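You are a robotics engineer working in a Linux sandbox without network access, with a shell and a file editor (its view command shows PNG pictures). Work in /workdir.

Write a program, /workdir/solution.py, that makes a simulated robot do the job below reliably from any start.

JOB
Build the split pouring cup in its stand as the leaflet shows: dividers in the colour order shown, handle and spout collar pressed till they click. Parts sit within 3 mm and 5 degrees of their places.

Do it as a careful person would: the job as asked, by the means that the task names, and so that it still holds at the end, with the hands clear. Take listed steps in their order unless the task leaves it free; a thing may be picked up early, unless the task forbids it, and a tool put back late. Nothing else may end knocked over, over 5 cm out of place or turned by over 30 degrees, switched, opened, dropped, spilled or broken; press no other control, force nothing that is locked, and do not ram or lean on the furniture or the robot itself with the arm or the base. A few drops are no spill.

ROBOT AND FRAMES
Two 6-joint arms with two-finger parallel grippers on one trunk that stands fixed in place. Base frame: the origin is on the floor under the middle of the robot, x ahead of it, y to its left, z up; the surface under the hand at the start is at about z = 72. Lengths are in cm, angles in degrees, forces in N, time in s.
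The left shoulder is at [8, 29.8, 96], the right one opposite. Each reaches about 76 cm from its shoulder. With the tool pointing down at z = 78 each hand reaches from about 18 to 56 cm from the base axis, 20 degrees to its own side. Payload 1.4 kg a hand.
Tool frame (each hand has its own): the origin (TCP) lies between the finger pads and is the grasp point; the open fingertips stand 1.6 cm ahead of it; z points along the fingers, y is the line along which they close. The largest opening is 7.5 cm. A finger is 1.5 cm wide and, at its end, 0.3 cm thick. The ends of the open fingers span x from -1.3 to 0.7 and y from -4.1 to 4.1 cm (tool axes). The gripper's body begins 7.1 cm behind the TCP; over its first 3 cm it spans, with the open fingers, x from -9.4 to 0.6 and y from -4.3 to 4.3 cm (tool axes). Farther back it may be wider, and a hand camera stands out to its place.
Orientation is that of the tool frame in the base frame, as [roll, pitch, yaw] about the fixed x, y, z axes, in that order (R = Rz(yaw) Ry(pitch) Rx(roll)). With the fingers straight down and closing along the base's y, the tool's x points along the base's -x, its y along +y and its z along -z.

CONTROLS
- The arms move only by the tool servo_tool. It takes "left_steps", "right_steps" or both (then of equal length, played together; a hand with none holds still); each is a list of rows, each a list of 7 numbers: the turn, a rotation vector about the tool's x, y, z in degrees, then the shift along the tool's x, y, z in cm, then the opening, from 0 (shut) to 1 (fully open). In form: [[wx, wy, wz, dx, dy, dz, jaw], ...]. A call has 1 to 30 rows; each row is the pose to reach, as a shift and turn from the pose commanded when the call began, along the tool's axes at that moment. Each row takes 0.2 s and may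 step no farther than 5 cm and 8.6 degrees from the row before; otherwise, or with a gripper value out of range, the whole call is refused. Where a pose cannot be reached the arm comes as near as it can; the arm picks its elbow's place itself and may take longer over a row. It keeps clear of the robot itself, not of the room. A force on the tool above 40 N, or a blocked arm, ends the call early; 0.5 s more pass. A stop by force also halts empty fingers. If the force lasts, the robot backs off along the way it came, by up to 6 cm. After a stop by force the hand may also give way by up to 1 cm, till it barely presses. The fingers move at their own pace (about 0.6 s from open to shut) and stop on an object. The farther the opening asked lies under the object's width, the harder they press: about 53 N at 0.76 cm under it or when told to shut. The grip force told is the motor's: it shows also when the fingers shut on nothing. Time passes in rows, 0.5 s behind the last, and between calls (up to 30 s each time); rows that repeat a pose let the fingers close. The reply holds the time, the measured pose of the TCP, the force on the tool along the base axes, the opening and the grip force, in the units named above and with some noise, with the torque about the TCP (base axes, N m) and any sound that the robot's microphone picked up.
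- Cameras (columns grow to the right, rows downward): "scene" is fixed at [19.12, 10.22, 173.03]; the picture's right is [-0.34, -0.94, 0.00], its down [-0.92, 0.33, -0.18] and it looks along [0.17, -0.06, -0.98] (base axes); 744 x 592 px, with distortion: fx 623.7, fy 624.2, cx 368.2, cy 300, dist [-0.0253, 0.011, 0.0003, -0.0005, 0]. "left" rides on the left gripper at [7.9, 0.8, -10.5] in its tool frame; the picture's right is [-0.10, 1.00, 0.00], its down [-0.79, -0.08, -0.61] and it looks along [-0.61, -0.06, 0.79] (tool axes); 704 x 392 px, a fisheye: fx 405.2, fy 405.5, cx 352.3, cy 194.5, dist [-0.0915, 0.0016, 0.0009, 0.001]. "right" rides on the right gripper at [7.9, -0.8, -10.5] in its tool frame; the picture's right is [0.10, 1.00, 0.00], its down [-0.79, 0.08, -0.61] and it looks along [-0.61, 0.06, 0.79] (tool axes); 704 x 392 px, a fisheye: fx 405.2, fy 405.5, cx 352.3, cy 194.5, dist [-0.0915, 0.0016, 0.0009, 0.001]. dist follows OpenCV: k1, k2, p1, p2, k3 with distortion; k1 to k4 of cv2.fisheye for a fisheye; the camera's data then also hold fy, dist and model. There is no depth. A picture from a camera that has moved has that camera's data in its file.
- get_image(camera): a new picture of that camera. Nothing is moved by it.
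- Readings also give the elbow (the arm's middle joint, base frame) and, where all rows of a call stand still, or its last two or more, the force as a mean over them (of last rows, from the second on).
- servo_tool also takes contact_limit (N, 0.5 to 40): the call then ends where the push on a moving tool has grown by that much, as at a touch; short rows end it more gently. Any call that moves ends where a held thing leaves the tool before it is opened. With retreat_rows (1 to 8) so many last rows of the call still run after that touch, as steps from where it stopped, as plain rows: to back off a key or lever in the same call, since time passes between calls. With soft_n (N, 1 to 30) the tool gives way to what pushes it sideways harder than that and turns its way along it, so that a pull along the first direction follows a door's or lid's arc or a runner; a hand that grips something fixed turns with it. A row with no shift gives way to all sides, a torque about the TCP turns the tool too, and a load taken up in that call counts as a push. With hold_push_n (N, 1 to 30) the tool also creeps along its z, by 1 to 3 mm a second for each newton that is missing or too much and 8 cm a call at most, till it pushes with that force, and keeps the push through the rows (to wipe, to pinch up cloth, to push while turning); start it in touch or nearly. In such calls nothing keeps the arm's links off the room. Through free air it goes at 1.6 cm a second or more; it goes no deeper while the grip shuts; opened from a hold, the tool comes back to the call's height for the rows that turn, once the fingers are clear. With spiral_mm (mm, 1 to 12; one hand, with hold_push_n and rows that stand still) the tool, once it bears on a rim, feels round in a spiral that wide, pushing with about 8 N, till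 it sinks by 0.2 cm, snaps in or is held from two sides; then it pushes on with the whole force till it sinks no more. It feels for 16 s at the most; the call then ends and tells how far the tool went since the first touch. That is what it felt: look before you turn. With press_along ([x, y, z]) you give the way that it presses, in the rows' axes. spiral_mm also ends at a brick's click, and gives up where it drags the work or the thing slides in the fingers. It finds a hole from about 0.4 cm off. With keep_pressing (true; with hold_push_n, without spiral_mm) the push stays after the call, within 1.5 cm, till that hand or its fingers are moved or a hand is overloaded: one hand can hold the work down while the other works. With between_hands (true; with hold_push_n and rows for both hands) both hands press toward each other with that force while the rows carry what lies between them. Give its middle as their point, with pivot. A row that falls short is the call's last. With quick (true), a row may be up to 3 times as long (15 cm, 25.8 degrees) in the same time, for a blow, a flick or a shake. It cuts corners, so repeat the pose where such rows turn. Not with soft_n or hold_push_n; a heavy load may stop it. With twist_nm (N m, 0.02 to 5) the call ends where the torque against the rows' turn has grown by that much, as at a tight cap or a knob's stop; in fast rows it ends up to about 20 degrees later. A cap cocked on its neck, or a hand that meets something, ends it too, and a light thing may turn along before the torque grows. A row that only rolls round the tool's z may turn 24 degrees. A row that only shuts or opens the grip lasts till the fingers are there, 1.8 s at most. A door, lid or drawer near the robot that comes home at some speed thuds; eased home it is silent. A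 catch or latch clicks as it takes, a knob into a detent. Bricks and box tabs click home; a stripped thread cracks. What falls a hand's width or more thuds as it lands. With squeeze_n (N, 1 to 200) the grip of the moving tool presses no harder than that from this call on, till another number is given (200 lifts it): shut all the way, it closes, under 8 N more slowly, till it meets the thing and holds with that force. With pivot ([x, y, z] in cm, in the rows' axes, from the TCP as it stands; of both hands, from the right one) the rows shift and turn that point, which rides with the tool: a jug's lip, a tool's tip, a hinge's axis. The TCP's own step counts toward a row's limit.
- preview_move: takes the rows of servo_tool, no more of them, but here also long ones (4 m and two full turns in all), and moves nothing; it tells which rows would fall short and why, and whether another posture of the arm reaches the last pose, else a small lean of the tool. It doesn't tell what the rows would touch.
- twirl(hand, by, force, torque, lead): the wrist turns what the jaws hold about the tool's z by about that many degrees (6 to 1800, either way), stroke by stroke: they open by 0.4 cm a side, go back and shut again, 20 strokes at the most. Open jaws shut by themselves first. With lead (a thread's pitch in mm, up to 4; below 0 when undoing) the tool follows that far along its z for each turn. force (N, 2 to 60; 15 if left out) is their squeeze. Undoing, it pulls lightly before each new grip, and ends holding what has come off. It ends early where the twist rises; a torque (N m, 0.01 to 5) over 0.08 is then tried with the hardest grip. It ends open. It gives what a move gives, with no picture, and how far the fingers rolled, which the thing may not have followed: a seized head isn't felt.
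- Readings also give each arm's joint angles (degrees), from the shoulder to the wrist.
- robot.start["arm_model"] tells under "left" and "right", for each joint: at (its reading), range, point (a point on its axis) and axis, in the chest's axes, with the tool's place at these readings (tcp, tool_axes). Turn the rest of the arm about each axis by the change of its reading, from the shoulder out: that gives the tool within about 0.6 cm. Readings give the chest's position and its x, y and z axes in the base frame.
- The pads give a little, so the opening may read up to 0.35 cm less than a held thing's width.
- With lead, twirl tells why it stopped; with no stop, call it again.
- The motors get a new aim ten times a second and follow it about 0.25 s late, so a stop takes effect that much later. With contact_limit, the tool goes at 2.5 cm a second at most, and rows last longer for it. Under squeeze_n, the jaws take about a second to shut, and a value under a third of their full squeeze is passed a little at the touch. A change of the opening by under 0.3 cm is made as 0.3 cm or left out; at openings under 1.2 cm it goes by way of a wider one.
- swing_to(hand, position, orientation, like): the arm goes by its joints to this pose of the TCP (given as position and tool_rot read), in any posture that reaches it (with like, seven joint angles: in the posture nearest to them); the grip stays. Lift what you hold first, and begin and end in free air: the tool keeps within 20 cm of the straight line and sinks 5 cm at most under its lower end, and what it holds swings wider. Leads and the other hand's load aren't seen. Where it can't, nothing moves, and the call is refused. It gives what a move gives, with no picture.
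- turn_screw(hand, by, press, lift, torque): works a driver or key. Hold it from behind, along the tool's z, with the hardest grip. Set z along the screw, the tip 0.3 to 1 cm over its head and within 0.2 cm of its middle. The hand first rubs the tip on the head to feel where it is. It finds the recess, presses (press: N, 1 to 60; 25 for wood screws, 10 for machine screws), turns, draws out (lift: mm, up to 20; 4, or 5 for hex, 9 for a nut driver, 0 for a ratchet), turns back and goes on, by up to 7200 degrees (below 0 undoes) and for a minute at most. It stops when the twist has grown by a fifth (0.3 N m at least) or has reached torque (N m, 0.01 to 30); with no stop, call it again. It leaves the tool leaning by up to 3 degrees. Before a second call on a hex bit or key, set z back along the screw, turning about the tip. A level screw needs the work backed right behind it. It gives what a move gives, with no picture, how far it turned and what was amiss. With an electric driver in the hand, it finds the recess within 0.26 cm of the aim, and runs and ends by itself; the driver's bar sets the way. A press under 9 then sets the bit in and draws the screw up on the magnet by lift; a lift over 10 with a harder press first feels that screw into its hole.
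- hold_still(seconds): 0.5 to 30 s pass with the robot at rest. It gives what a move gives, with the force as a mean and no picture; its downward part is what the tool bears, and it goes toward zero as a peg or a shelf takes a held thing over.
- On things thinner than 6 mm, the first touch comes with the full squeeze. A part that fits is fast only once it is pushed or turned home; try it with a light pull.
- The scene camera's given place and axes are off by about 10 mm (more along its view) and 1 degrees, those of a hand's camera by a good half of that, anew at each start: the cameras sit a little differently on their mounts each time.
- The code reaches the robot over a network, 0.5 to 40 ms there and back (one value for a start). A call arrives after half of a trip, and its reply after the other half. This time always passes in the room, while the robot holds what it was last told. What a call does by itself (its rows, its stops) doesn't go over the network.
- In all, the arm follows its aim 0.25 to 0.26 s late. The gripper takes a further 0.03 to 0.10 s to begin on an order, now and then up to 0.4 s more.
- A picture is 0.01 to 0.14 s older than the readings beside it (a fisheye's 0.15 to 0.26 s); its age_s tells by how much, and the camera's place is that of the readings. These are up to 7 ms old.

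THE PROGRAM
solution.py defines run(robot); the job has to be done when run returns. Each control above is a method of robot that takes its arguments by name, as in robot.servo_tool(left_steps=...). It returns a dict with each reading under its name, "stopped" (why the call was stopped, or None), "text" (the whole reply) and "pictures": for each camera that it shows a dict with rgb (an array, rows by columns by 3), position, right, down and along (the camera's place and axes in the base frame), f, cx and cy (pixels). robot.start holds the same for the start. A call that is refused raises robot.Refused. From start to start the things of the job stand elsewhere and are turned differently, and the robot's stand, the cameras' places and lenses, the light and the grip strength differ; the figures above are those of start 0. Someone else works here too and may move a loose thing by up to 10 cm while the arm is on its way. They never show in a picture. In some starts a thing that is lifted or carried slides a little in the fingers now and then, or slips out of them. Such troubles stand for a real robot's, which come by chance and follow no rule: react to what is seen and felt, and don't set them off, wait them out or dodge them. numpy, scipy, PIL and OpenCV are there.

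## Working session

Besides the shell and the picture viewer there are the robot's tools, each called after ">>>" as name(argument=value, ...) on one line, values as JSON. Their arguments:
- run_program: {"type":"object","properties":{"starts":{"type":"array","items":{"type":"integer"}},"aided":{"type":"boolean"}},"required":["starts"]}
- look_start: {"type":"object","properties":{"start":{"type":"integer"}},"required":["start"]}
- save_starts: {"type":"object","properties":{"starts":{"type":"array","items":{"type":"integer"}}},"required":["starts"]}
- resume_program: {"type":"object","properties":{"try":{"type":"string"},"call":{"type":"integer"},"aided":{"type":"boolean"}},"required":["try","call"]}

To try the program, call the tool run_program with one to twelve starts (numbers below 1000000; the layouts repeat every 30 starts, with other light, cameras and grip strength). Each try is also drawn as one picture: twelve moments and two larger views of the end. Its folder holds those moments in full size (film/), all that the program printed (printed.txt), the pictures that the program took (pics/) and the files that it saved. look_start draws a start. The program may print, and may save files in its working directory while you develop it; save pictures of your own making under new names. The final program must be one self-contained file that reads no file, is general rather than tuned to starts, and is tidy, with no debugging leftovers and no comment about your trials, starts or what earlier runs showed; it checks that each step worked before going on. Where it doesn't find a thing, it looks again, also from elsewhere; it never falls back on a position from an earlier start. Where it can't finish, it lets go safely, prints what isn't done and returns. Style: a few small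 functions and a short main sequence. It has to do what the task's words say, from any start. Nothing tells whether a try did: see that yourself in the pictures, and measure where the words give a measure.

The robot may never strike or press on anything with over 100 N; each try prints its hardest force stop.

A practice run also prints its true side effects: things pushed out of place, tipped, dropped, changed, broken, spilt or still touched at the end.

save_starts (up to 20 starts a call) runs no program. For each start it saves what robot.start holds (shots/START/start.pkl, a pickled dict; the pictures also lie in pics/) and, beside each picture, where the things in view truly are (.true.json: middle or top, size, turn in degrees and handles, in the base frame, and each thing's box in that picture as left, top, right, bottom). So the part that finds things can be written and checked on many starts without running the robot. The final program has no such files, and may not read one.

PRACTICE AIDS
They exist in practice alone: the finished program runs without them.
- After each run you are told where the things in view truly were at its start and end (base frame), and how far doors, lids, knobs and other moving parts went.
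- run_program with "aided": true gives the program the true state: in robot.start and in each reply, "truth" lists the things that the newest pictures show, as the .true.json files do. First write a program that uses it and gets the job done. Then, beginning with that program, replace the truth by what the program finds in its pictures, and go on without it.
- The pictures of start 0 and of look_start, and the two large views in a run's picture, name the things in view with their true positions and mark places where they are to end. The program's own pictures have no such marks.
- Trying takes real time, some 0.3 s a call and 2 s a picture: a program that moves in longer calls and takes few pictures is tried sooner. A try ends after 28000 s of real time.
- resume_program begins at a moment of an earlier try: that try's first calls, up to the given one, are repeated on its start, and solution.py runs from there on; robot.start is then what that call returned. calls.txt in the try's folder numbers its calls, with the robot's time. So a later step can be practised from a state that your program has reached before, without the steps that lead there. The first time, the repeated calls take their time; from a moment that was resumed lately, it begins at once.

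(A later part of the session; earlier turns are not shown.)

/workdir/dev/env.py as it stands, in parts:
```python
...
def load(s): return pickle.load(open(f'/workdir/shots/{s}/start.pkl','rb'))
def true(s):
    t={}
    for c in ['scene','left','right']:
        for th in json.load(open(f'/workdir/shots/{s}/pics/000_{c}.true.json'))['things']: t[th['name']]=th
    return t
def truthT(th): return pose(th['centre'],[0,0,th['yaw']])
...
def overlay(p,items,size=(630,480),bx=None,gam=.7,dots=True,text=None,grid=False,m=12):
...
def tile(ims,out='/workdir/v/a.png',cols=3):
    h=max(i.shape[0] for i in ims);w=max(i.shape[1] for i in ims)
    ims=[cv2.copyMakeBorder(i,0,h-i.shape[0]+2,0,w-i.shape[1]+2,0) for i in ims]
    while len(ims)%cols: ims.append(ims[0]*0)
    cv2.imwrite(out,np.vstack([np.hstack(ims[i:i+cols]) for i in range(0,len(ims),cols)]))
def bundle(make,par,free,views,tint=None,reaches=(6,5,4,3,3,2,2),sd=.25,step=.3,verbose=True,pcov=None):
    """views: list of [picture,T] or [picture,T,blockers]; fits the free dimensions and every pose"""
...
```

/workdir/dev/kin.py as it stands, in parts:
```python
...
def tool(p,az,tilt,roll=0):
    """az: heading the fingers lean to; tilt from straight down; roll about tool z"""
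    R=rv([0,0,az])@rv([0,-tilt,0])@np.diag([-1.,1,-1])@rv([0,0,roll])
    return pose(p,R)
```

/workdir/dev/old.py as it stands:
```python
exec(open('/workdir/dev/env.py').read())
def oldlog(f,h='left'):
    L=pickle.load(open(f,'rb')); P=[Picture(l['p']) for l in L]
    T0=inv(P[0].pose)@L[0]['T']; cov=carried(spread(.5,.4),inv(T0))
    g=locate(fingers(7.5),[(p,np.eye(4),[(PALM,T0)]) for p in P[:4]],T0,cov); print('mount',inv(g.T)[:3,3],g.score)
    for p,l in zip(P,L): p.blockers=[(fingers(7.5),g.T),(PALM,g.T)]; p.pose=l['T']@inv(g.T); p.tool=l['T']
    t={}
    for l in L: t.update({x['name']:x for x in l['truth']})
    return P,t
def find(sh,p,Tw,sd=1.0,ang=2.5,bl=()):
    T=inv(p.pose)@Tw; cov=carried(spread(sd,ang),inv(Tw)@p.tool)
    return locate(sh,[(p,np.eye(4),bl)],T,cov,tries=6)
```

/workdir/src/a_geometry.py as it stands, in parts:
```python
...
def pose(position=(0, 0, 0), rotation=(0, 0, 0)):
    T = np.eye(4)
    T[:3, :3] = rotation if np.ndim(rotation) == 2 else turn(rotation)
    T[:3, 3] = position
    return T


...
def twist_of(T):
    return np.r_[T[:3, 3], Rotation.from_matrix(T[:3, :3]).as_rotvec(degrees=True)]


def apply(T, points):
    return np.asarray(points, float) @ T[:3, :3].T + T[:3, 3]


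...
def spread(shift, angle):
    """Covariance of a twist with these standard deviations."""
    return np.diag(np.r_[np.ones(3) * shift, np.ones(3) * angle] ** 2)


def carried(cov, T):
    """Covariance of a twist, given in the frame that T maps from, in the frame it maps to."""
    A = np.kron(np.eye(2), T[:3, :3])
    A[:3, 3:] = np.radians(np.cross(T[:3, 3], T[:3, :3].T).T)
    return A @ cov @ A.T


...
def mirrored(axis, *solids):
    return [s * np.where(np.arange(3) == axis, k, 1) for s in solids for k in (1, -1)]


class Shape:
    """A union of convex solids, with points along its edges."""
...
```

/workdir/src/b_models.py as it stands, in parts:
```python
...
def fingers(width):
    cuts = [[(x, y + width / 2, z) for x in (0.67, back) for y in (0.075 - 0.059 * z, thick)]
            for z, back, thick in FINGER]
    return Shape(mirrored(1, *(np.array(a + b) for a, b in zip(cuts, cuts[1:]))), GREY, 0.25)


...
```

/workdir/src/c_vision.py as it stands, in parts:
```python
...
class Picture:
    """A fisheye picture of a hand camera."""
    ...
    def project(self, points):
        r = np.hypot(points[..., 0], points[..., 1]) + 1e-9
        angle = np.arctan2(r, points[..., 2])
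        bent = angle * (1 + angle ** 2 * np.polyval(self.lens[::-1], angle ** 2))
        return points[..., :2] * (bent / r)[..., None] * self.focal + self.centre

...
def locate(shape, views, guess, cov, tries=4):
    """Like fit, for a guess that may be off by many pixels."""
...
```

View /workdir/v/a.png

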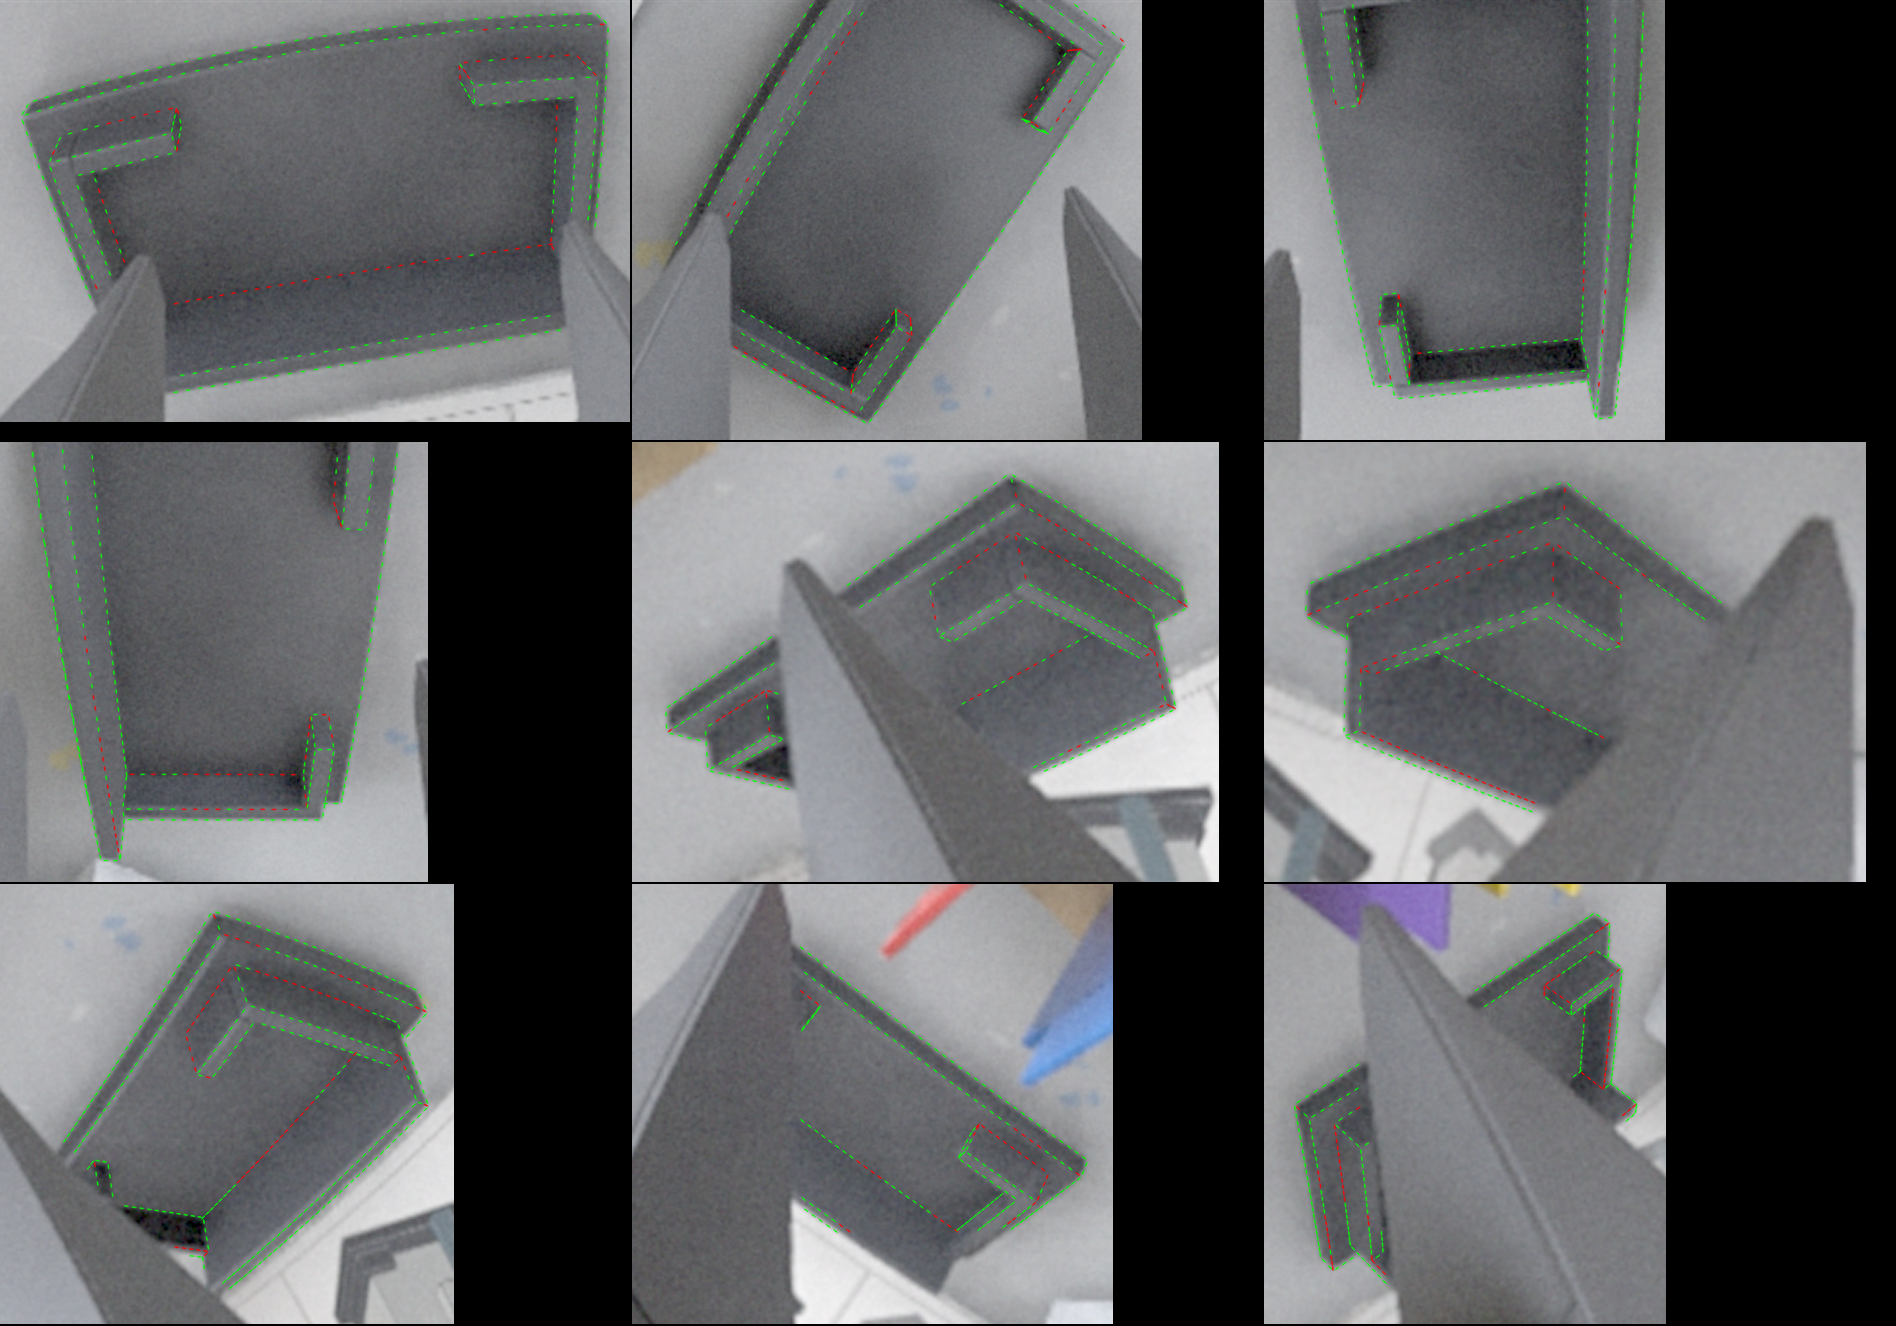

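```bash
cd /workdir; cat > dev/m_collar.py <<'E'
exec(open('/workdir/dev/old.py').read())
P,t=oldlog('runs/006_start26/log_left.pkl')
p=P[0]; print(p.chroma[100,420],p.chroma[60,220],p.chroma[150,290],P[2].chroma[60,320],P[2].chroma[170,380])
def make(a=6.2,b=2.9,w=.25,h=2.6,hl=.9,ia=5.65,ib=2.35,oa=5.9,ob=2.6,sx=1.6,sy=6,sz=1.9,hw=2.6,sb=2.6,zb=0,wb=2.9):
    S=[box(-a,a,-b,-b+w,hl,h)]+mirrored(0,box(a-w,a,-b+w,wb,hl,h),box(ia,oa,-ob,ob,zb,hl))+mirrored(1,box(-ia,ia,ib,ob,zb,hl))
    wing=np.array([[x,y,z] for x,y,z0,z1 in ((a,wb,hl,h),(a-w*1.2,wb-.1,hl,h),(sx+.1,sy,sz-.2,hw),(sx-.1,sy-.2,sz-.2,hw)) for z in (z0,z1)])
    plate=np.array([[k*x,y,z-d] for x,y,z in ((a-w,sb,hl),(sx,sy-.1,sz)) for k in (1,-1) for d in (0,.2)])
    return S+mirrored(0,wing)+[plate]
par=dict(a=6.2,b=2.9,w=.25,h=2.6,hl=.9,ia=5.65,ib=2.35,oa=5.9,ob=2.6,sx=1.6,sy=6,sz=1.9,hw=2.6,sb=2.9,wb=2.9)
TINT=(-.2,.1)
sh=Shape(make(**par),TINT); V=[]
for i in (0,1,2,3):
    f=find(sh,P[i],truthT(t['spout collar'])@pose([0,-1.55,-1.4])); print(i,round(f.score,2),end='; '); V.append([P[i],f.T])
tile([overlay(p,[(sh,T)],size=(950,640),gam=.7) for p,T in V],cols=2)
E
time python3 dev/m_collar.py; python3 - <<'E'
exec(open('/workdir/dev/env.py').read())
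import glob
print(glob.glob('/workdir/runs/*/pics/*scene.png'))
E
```

```text
mount [  7.02   0.7  -10.19] 0.6301903557830527
[-0.18  0.09] [-0.18  0.09] [-0.21  0.1 ] [-0.16  0.09] [-0.2   0.12]
0 0.43; 1 0.42; 2 0.42; 3 0.46; ['/workdir/runs/006_start26/pics/000_scene.png', '/workdir/runs/004_start3/pics/000_scene.png', '/workdir/runs/007_start26/pics/000_scene.png', '/workdir/runs/008_start26/pics/000_scene.png', '/workdir/runs/003_start5/pics/000_scene.png', '/workdir/runs/005_start3/pics/071_scene.png', '/workdir/runs/005_start3/pics/000_scene.png', '/workdir/runs/005_start3/pics/013_scene.png', '/workdir/runs/005_start3/pics/029_scene.png', '/workdir/runs/005_start3/pics/056_scene.png', '/workdir/runs/005_start3/pics/034_scene.png', '/workdir/runs/005_start3/pics/024_scene.png', '/workdir/runs/005_start3/pics/077_scene.png', '/workdir/runs/005_start3/pics/045_scene.png', '/workdir/runs/005_start3/pics/050_scene.png', '/workdir/runs/005_start3/pics/008_scene.png', '/workdir/runs/005_start3/pics/066_scene.png', '/workdir/runs/005_start3/pics/040_scene.png', '/workdir/runs/005_start3/pics/061_scene.png', '/workdir/runs/005_start3/pics/019_scene.png']
real	0m3.013s
user	0m3.548s
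sys	0m0.140s
```

View /workdir/v/a.png

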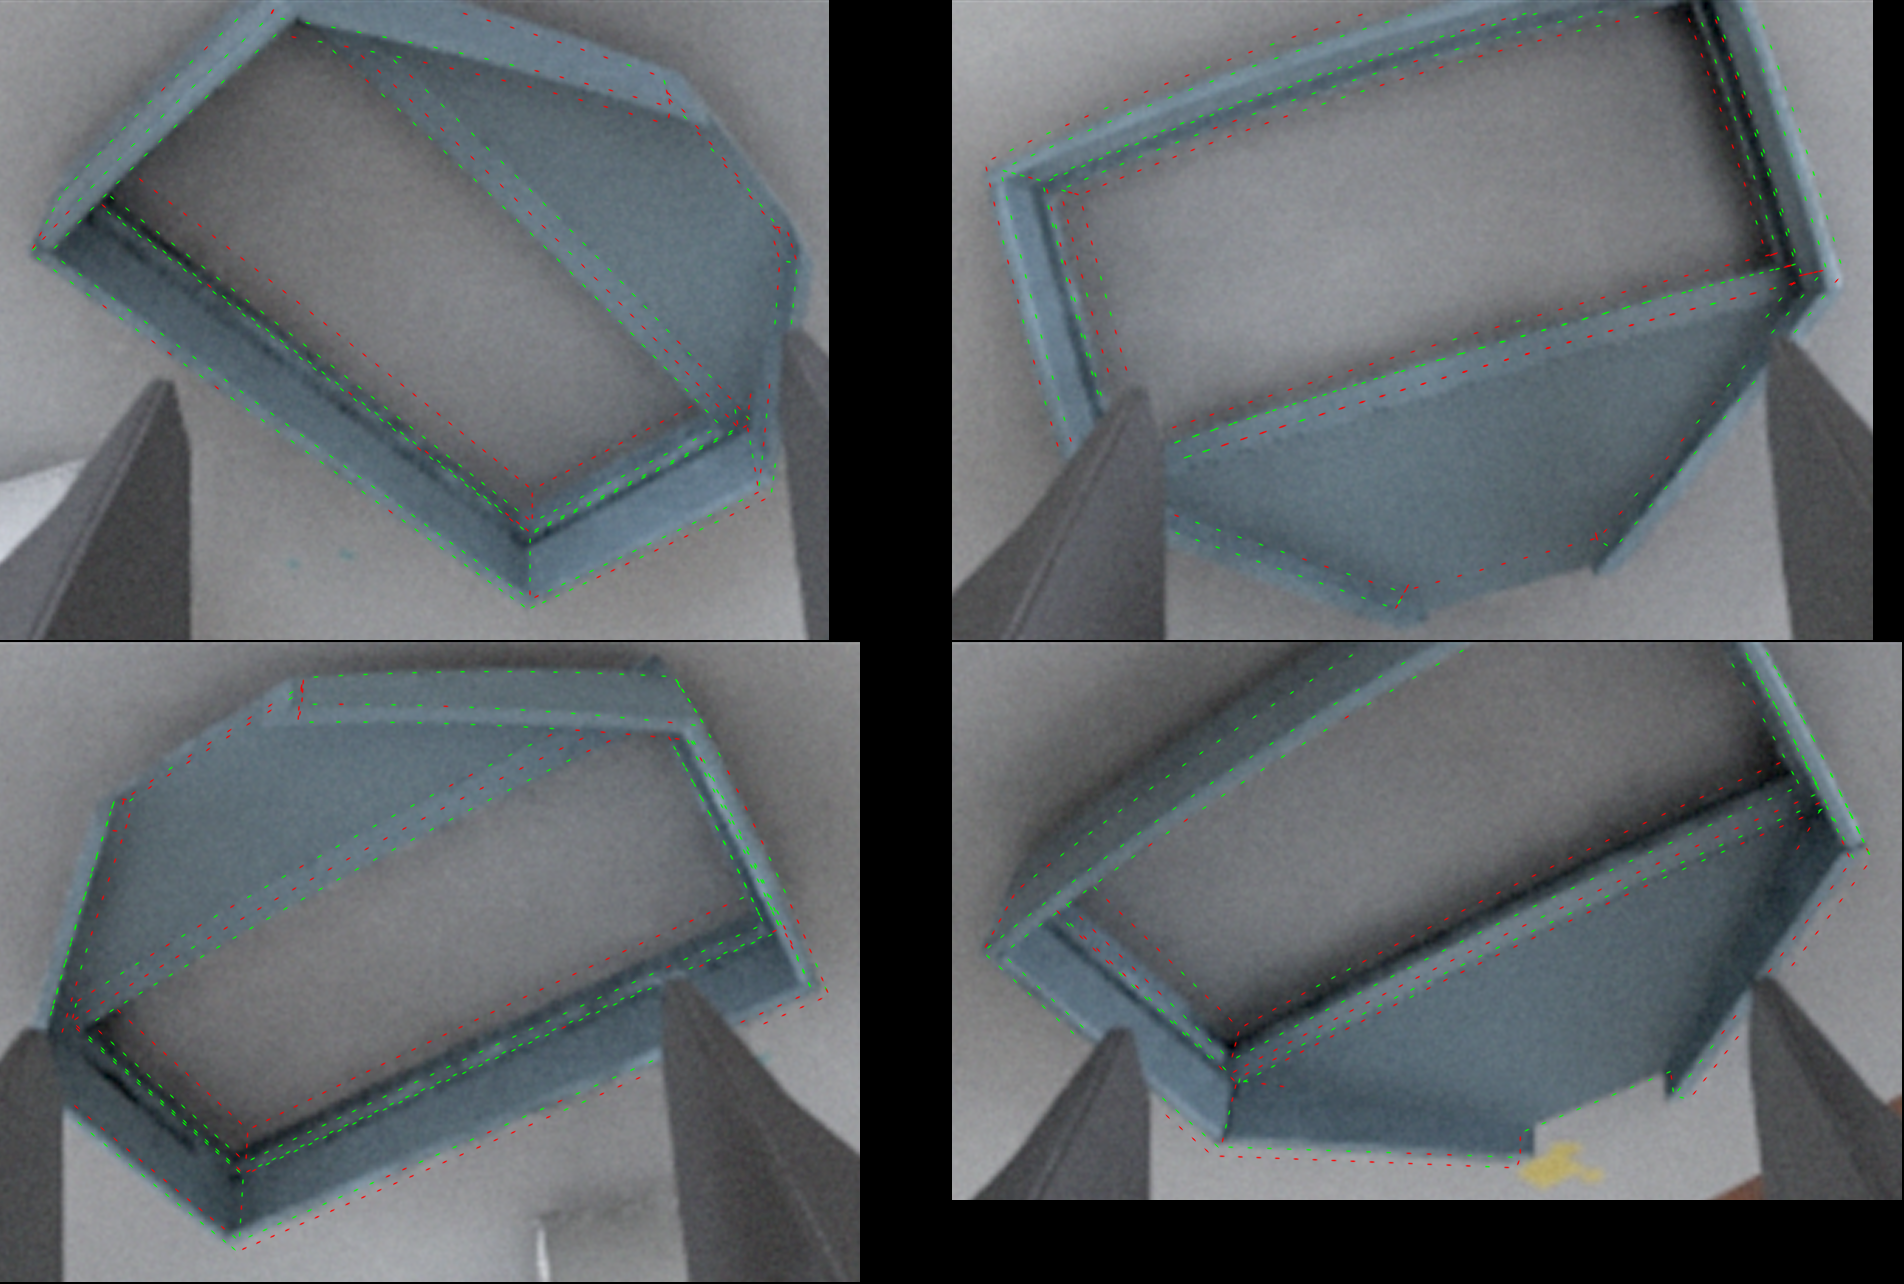

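```bash
cd /workdir; cat > dev/m_collar.py <<'E'
exec(open('/workdir/dev/old.py').read())
P,t=oldlog('runs/006_start26/log_left.pkl')
def make(A,B,a,b,w,h,hl,tl,ia,ib,sx,sy,sz,hw,sb,wb,sk):
    S=[box(-a,a,-b,-b+w,hl,h)]+mirrored(0,box(a-w,a,-b+w,wb,hl,h),box(ia,A,-B,B,hl-tl,hl),box(A-sk,A,-B,B,0.18,hl-tl))+mirrored(1,box(-ia,ia,ib,B,hl-tl,hl),box(-A+sk,A-sk,B-sk,B,.18,hl-tl))
    wing=np.array([[x,y,z] for x,y,z0,z1 in ((a,wb,hl,h),(a-w*.6,wb-w*.8,hl,h),(sx+.15,sy,sz-.2,hw),(sx,sy-.2,sz-.2,hw)) for z in (z0,z1)])
    plate=np.array([[k*x,y,z-d] for x,y,z in ((a-w,sb,hl),(sx,sy-.1,sz)) for k in (1,-1) for d in (0,.2)])
    return S+mirrored(0,wing)+[plate]
par=dict(A=6.25,B=2.95,a=6.1,b=2.8,w=.25,h=2.7,hl=1.1,tl=.25,ia=5.7,ib=2.4,sx=1.4,sy=6.1,sz=1.9,hw=2.7,sb=2.95,wb=2.9,sk=.2)
TINT=(-.19,.1)
for it in range(3):
    sh=Shape(make(**par),TINT); V=[]
    for i in (0,1,2,3,4,5):
        f=find(sh,P[i],truthT(t['spout collar'])@pose([0,-1.55,-1.4])); print(i,round(f.score,2),end='; '); 
        if f.score>.3: V.append([P[i],f.T])
    par=bundle(make,par,[k for k in par if k not in ('A','sk')],V,TINT)
sh=Shape(make(**par),TINT,.2)
tile([overlay(p,[(sh,T)],size=(950,640),gam=.7) for p,T in V[:4]],cols=2)
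for p,T in V: print(twist_of(inv(truthT(t['spout collar'])@pose([0,-1.55,-1.4]))@p.pose@T))
E
time python3 dev/m_collar.py
```

```text
mount [  7.02   0.7  -10.19] 0.6301903557830527
0 0.44; 1 0.5; 2 0.44; 3 0.4; 4 0.48; 5 0.38; B=2.91(0.00) a=6.24(0.00) b=2.90(0.00) w=0.23(0.00) h=2.52(0.01) hl=1.24(0.01) tl=0.00(0.00) ia=5.73(0.00) ib=2.42(0.00) sx=1.31(0.01) sy=6.25(0.01) sz=2.20(0.01) hw=3.01(0.01) sb=2.91(0.00) wb=2.94(0.01) score 0.556
0 0.55; 1 0.59; 2 0.52; 3 0.65; 4 0.61; 5 0.7; B=2.92(0.00) a=6.25(0.01) b=2.91(0.01) w=0.23(0.00) h=2.52(0.01) hl=1.24(0.01) tl=0.00(0.00) ia=5.74(0.01) ib=2.43(0.00) sx=1.31(0.01) sy=6.25(0.01) sz=2.23(0.01) hw=3.03(0.01) sb=2.92(0.00) wb=2.95(0.01) score 0.582
0 0.55; 1 0.59; 2 0.52; 3 0.63; 4 0.61; 5 0.7; B=2.93(0.00) a=6.27(0.01) b=2.93(0.01) w=0.25(0.00) h=2.52(0.01) hl=1.25(0.01) tl=0.01(0.00) ia=5.76(0.00) ib=2.44(0.00) sx=1.34(0.01) sy=6.27(0.01) sz=2.25(0.01) hw=3.04(0.01) sb=2.93(0.00) wb=2.98(0.01) score 0.58
[-0.04  0.01 -0.39 -1.62  1.29 -0.58]
[ 0.01 -0.22  0.09 -2.05  0.33 -0.1 ]
[-0.26 -0.32 -0.29 -1.95  1.53 -0.69]
[-0.31 -0.15 -0.35 -1.08  1.24 -0.53]
[-0.11 -0.04 -0.76 -0.86  1.84 -0.71]
[ 0.06 -0.1   0.6  -3.22  0.22 -0.25]
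real	0m9.746s
user	0m15.066s
sys	0m0.270s
```

View /workdir/v/a.png

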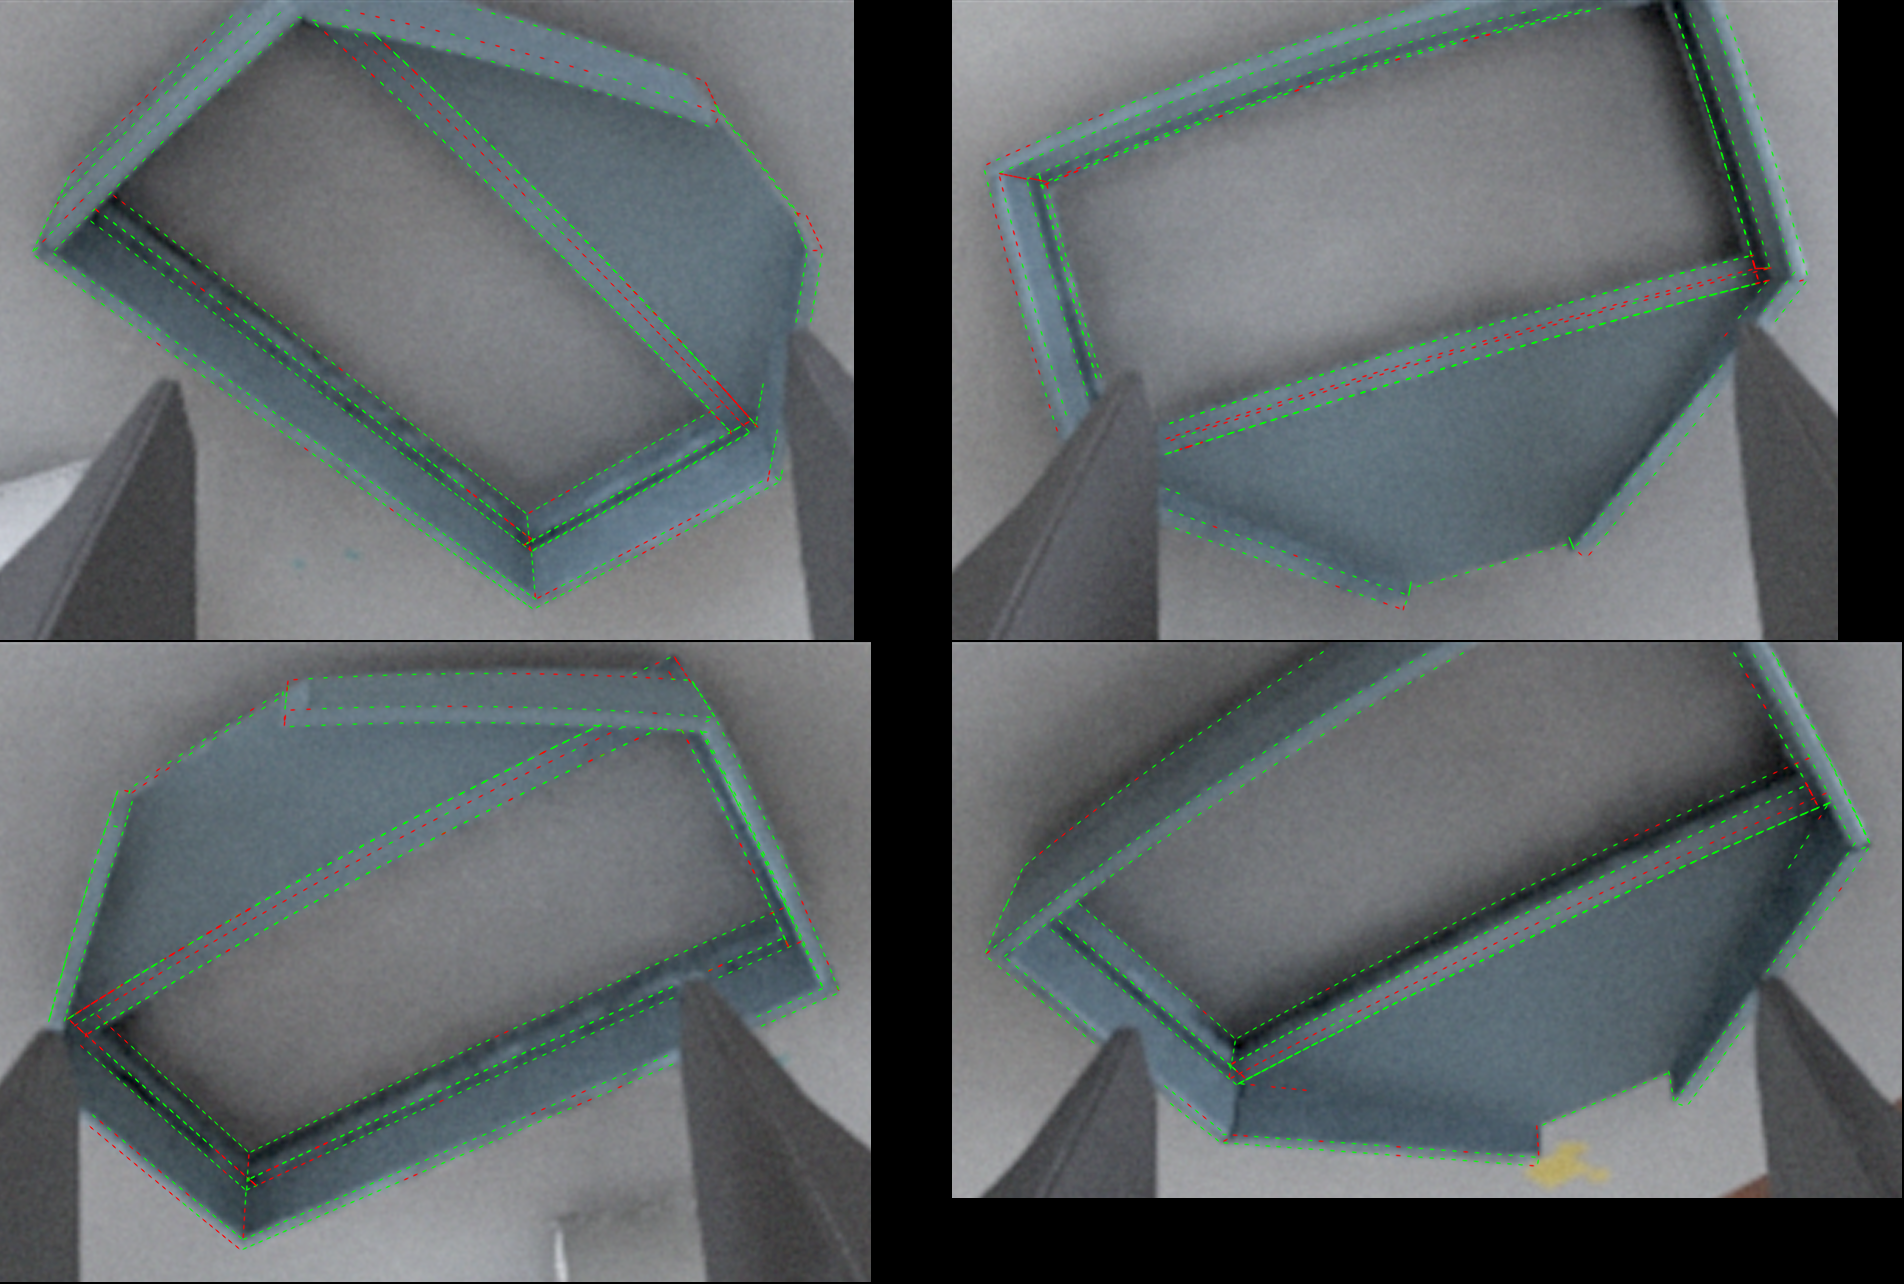

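```bash
cd /workdir; python3 - <<'E'
exec(open('/workdir/dev/old.py').read())
P,t=oldlog('runs/006_start26/log_left.pkl')
h=Shape([box(-2,2,-3.5,3.5,-5,3.2)])
ims=[overlay(P[i],[(h,inv(P[i].pose)@truthT(t['cup handle']))],dots=False,grid=True,size=(630,480)) for i in (16,18,19)]
for s,c in ((0,'right'),(2,'right'),(4,'right'),(0,'left'),(4,'left'),(9,'left')):
    p=Picture(load(s)['pictures'][c]); ims.append(overlay(p,[(h,inv(p.pose)@truthT(true(s)['cup handle']))],dots=False,grid=True,size=(630,480),m=25))
tile(ims)
E
```

```text
mount [  7.02   0.7  -10.19] 0.6301903557830527
```

View /workdir/v/a.png

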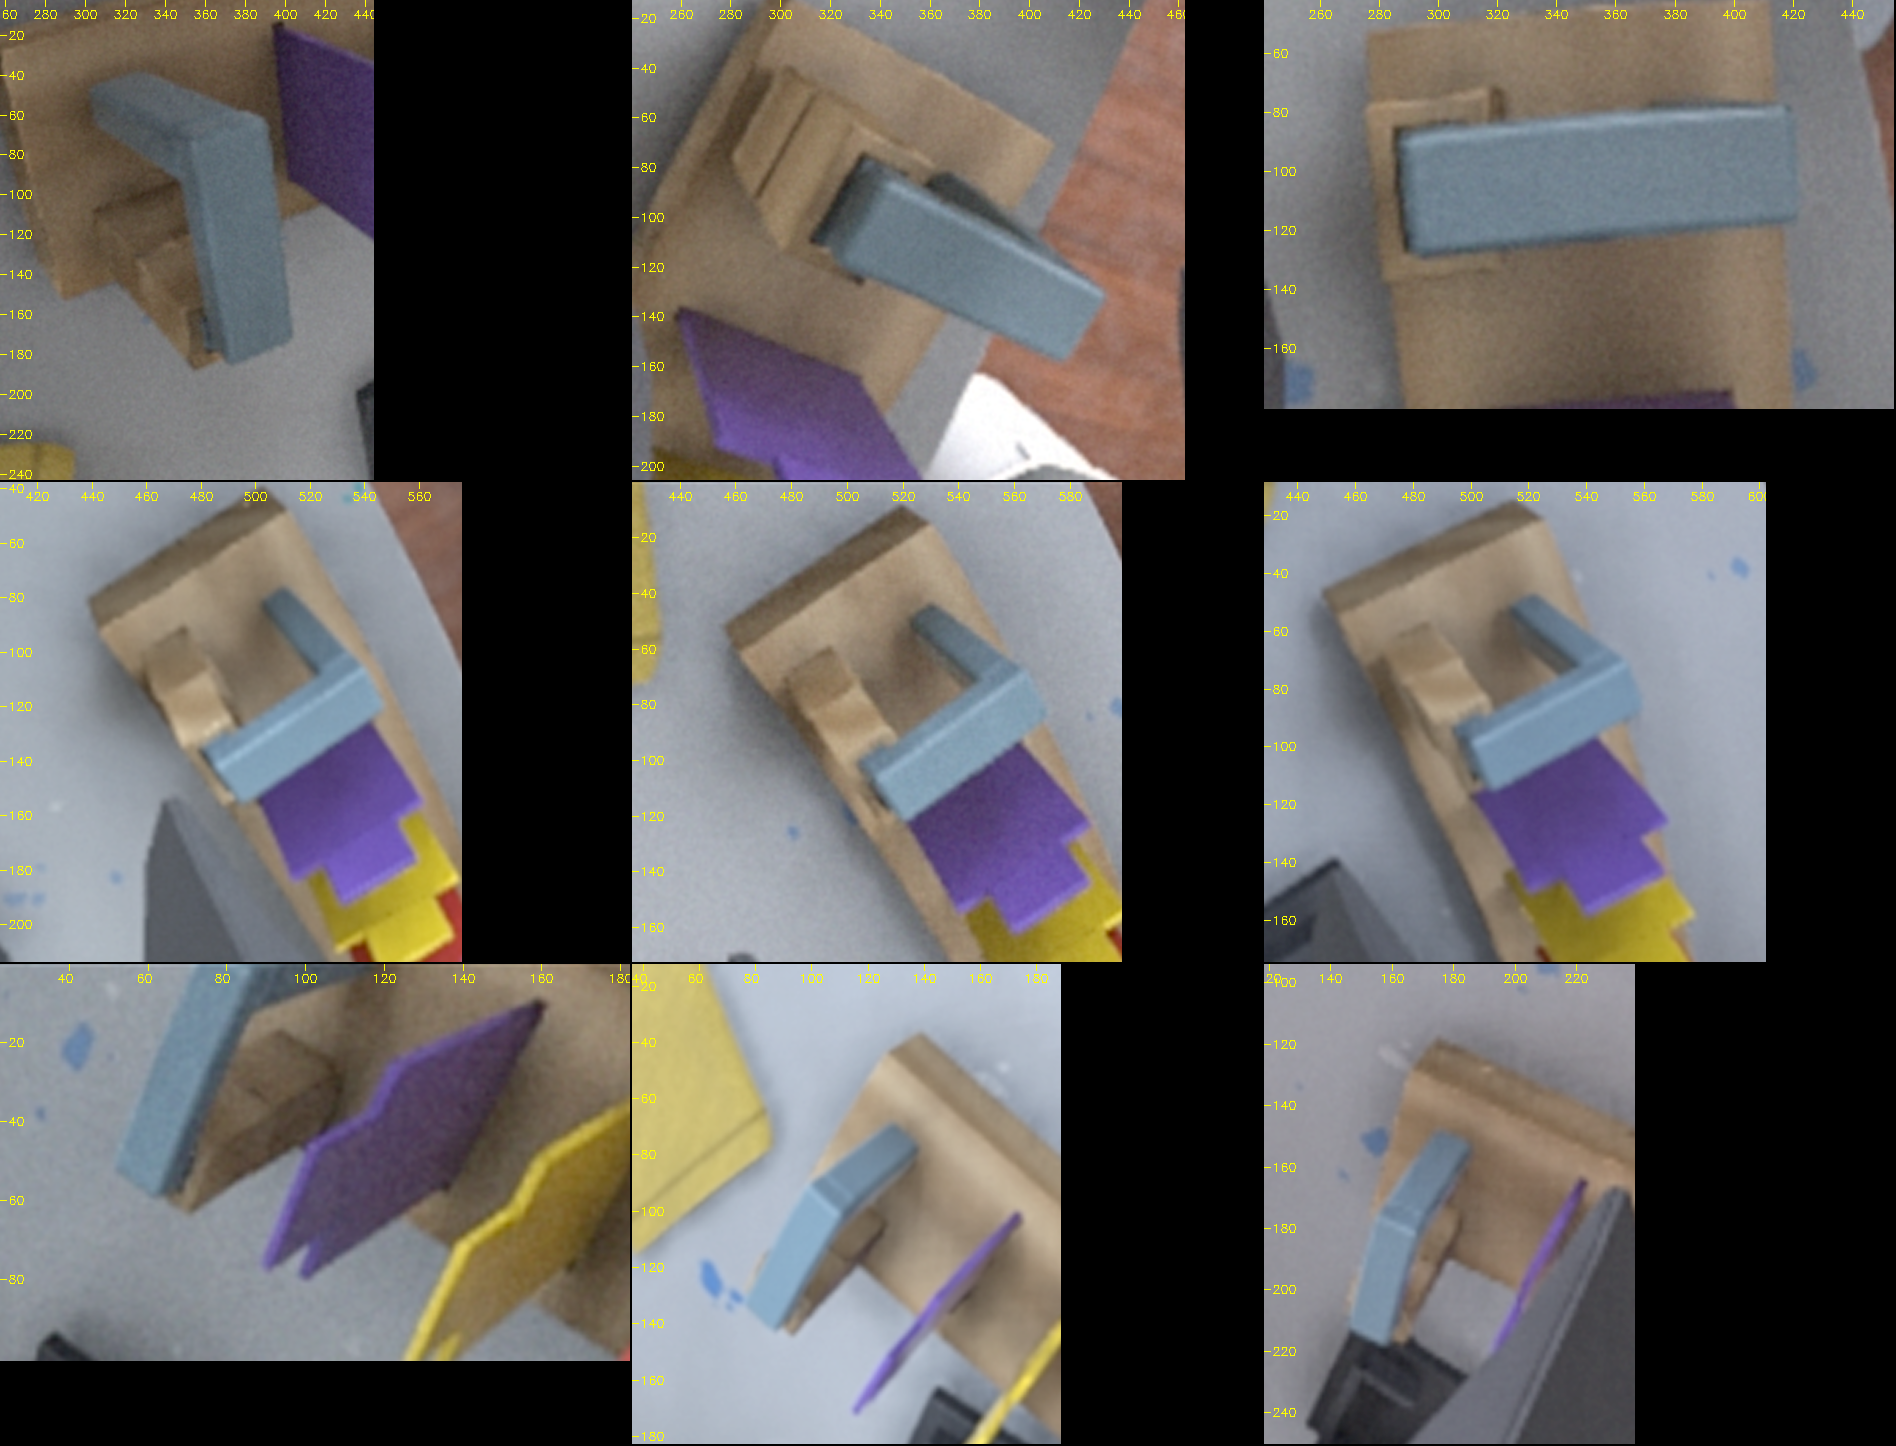

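```bash
cd /workdir; cat >> dev/old.py <<'E'
NOM={'left':pose([7.95,.78,-10.48],[-28.45,-31.38,91.78]),'right':pose([7.95,-.78,-10.48],[-30.6,-27.7,81.05])}
def startpic(s,h):
    st=load(s); p=Picture(st['pictures'][h]); T0=inv(NOM[h]); p.tool=p.pose@T0
    g=locate(fingers(7.5),[(p,np.eye(4),[(PALM,T0)])],T0,carried(spread(.5,.4),NOM[h]))
    p.blockers=[(fingers(7.5),g.T),(PALM,g.T)]; p.pose=p.tool@inv(g.T); return p
E
cat > dev/m_hold.py <<'E'
exec(open('/workdir/dev/old.py').read())
P,t=oldlog('runs/006_start26/log_left.pkl')
S=[(P[i],t) for i in (14,15,16,18,19,13)]+[(startpic(s,h),true(s)) for s in (0,2,4,9,11,17) for h in ('left','right')]
def divider(t=.15,b=2.35,h=7.9,tb=1.35,H=9.9,z0=2): return [box(-t,t,-b,b,z0,h),box(-t,t,-tb,tb,h,H)]
def handle(a=.8,b=2.5,t=1.0,l=1.0,pa=.8,p0=1.7,p1=2.5,z0=-3,la=.8,l0=2.5): return [box(-a,a,-b,b,3-t,3),box(-la,la,-l0,-l0+l,z0,3-t),box(-pa,pa,p0,p1,2.1-.4,3-t)]
def holder(a=11.8,b=3.6,h=2.6,px=9.3,pa=.8,y0=1.3,y1=2.9,hs=5.5,sa=1.15,s0=1.3,s1=2.9): return [box(-a,a,-b,b,0,h),box(px-pa,px+pa,y0,y1,h,hs),box(px-sa,px+sa,s0,s1,hs,8.2)]
names=['teal','blue','red','yellow','purple']
for p,t in S[:3]+S[6:]:
    out=[]
    for n in names:
        if n+' divider' in t:
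            uv=p.project(apply(inv(p.pose),t[n+' divider']['centre'])+[0,0,0]).round().astype(int)
            if (uv>0).all() and (uv<p.size).all(): out.append(n+str(p.chroma[uv[1],uv[0]]))
    print(out)
print(P[19].chroma[70,350],P[14].chroma[40,360],P[15].chroma[40,400])
D=Shape(divider());H=Shape(handle(),(-.19,.1));W=Shape(holder(),(.2,-.3)); VH=[];VW=[]
for p,t in S:
    Tw=truthT(t['divider holder'])@pose([0,0,-4.1]); ds=[(D,inv(p.pose)@truthT(t[n+' divider'])@pose([0,0,-4.95])) for n in names]
    f=find(W,p,Tw,bl=ds); print(round(f.score,2),end=' ')
    if f.score>.25: VW.append([p,f.T,[(D,f.T@inv(Tw)@p.pose@T) for _,T in ds]+[(H,f.T@inv(Tw)@truthT(t['cup handle']))]])
    f=find(H,p,truthT(t['cup handle'])); print(round(f.score,2),end='; ')
    if f.score>.3: VH.append([p,f.T])
ph=bundle(handle,dict(a=.8,b=2.5,t=1.0,l=1.0,pa=.8,p0=1.7,p1=2.5,z0=-3,la=.8,l0=2.5),'a t l pa p0 p1 z0 la l0'.split(),VH,(-.19,.1))
pw=bundle(holder,dict(a=11.8,b=3.6,h=2.6,px=9.3,pa=.8,y0=1.3,y1=2.9,hs=5.5,sa=1.15,s0=1.3,s1=2.9),'b h px pa y0 y1 hs sa s0 s1'.split(),VW,(.2,-.3),reaches=(8,8,6,6,5,4,3,3))
H=Shape(handle(**ph),(-.19,.1));W=Shape(holder(**pw),(.2,-.3))
tile([overlay(v[0],[(H,v[1])],size=(470,380)) for v in VH[:4]]+[overlay(v[0],[(W,v[1])]+v[2],size=(470,420)) for v in VW[:12]],cols=4)
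E
time python3 dev/m_hold.py
```

```text
mount [  7.02   0.7  -10.19] 0.6301903557830527
['teal[-1.4   0.05]', 'blue[-1.47  0.03]', 'red[-1.26  0.06]', 'yellow[-0.68  0.16]', 'purple[-0.84  0.62]']
['teal[-1.33  0.05]', 'blue[-1.29  0.05]', 'red[-0.81  0.55]', 'yellow[1.28 0.16]', 'purple[ 0.49 -0.27]']
['teal[-0.75  0.66]', 'blue[ 1.28 -0.08]', 'red[ 0.18 -1.56]', 'yellow[ 0.22 -1.54]', 'purple[0.35 0.66]']
['teal[-0.64  0.05]', 'blue[-0.48  0.54]', 'red[ 0.55 -0.01]', 'yellow[ 0.34 -1.09]', 'purple[0.31 0.33]']
['teal[-0.61  0.63]', 'blue[ 1.25 -0.2 ]', 'red[ 0.18 -1.62]', 'yellow[0.35 0.88]', 'purple[0.36 0.79]']
['teal[-0.55  0.05]', 'blue[-0.    0.31]', 'red[ 0.57 -0.37]', 'yellow[ 0.17 -1.22]', 'purple[0.25 0.13]']
['teal[-0.41  0.59]', 'blue[ 1.27 -0.34]', 'red[ 0.25 -1.11]', 'yellow[ 0.25 -1.34]', 'purple[0.34 0.66]']
['teal[-0.7   0.05]', 'blue[-0. -0.]', 'red[ 0.97 -0.14]', 'yellow[ 0.23 -0.83]', 'purple[ 0.24 -0.04]']
['teal[-0.72  0.57]', 'blue[0.72 0.14]', 'red[ 0.35 -1.34]', 'yellow[ 0.24 -0.01]', 'purple[0.35 0.72]']
['teal[-0.82  0.09]', 'blue[-0.37  0.57]', 'red[ 0.97 -0.2 ]', 'yellow[ 0.05 -0.03]', 'purple[0.11 0.01]']
['teal[-0.02  0.06]', 'blue[-0.01  0.06]', 'red[-0.02  0.05]', 'yellow[-0.02  0.03]', 'purple[0.01 0.02]']
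['teal[-0.36 -0.08]', 'blue[-0.02  0.2 ]', 'red[ 0.87 -0.22]', 'yellow[ 0.21 -0.92]', 'purple[0.25 0.08]']
['teal[0.01 0.03]', 'blue[-0.    0.02]', 'red[ 0.14 -0.66]', 'yellow[ 0.22 -0.13]', 'purple[0.33 0.6 ]']
['teal[-1.14 -0.03]', 'blue[-0.41  0.48]', 'red[ 1.02 -0.17]', 'yellow[ 0.26 -0.86]', 'purple[ 0.23 -0.31]']
['teal[-0.84  0.59]', 'blue[ 1.43 -0.23]', 'red[ 0.17 -1.53]', 'yellow[ 0.19 -0.88]', 'purple[0.32 0.79]']
[ 0.2  -0.25] [ 0.15 -0.26] [ 0.2 -0.3]
0.66 0.21; 0.75 0.12; 0.42 0.44; 0.56 0.79; 0.52 0.85; 0.61 0.49; 0.57 0.58; 0.66 0.65; 0.63 0.59; 0.65 0.6; 0.68 0.49; 0.62 0.6; 0.58 0.61; 0.6 0.61; 0.6 0.42; 0.62 0.6; 0.66 0.54; 0.68 0.63; a=0.74(0.00) t=0.96(0.01) l=0.97(0.01) pa=0.54(0.03) p0=1.67(0.25) p1=2.37(0.03) z0=-3.08(0.06) la=0.65(0.01) l0=2.48(0.01) score 0.662
b=3.60(0.01) h=2.56(0.01) px=9.29(0.01) pa=1.18(0.01) y0=1.24(0.01) y1=2.97(0.01) hs=5.64(0.02) sa=1.18(0.01) s0=1.30(0.01) s1=2.88(0.01) score 0.767
real	0m12.324s
user	0m13.800s
sys	0m0.404s
```

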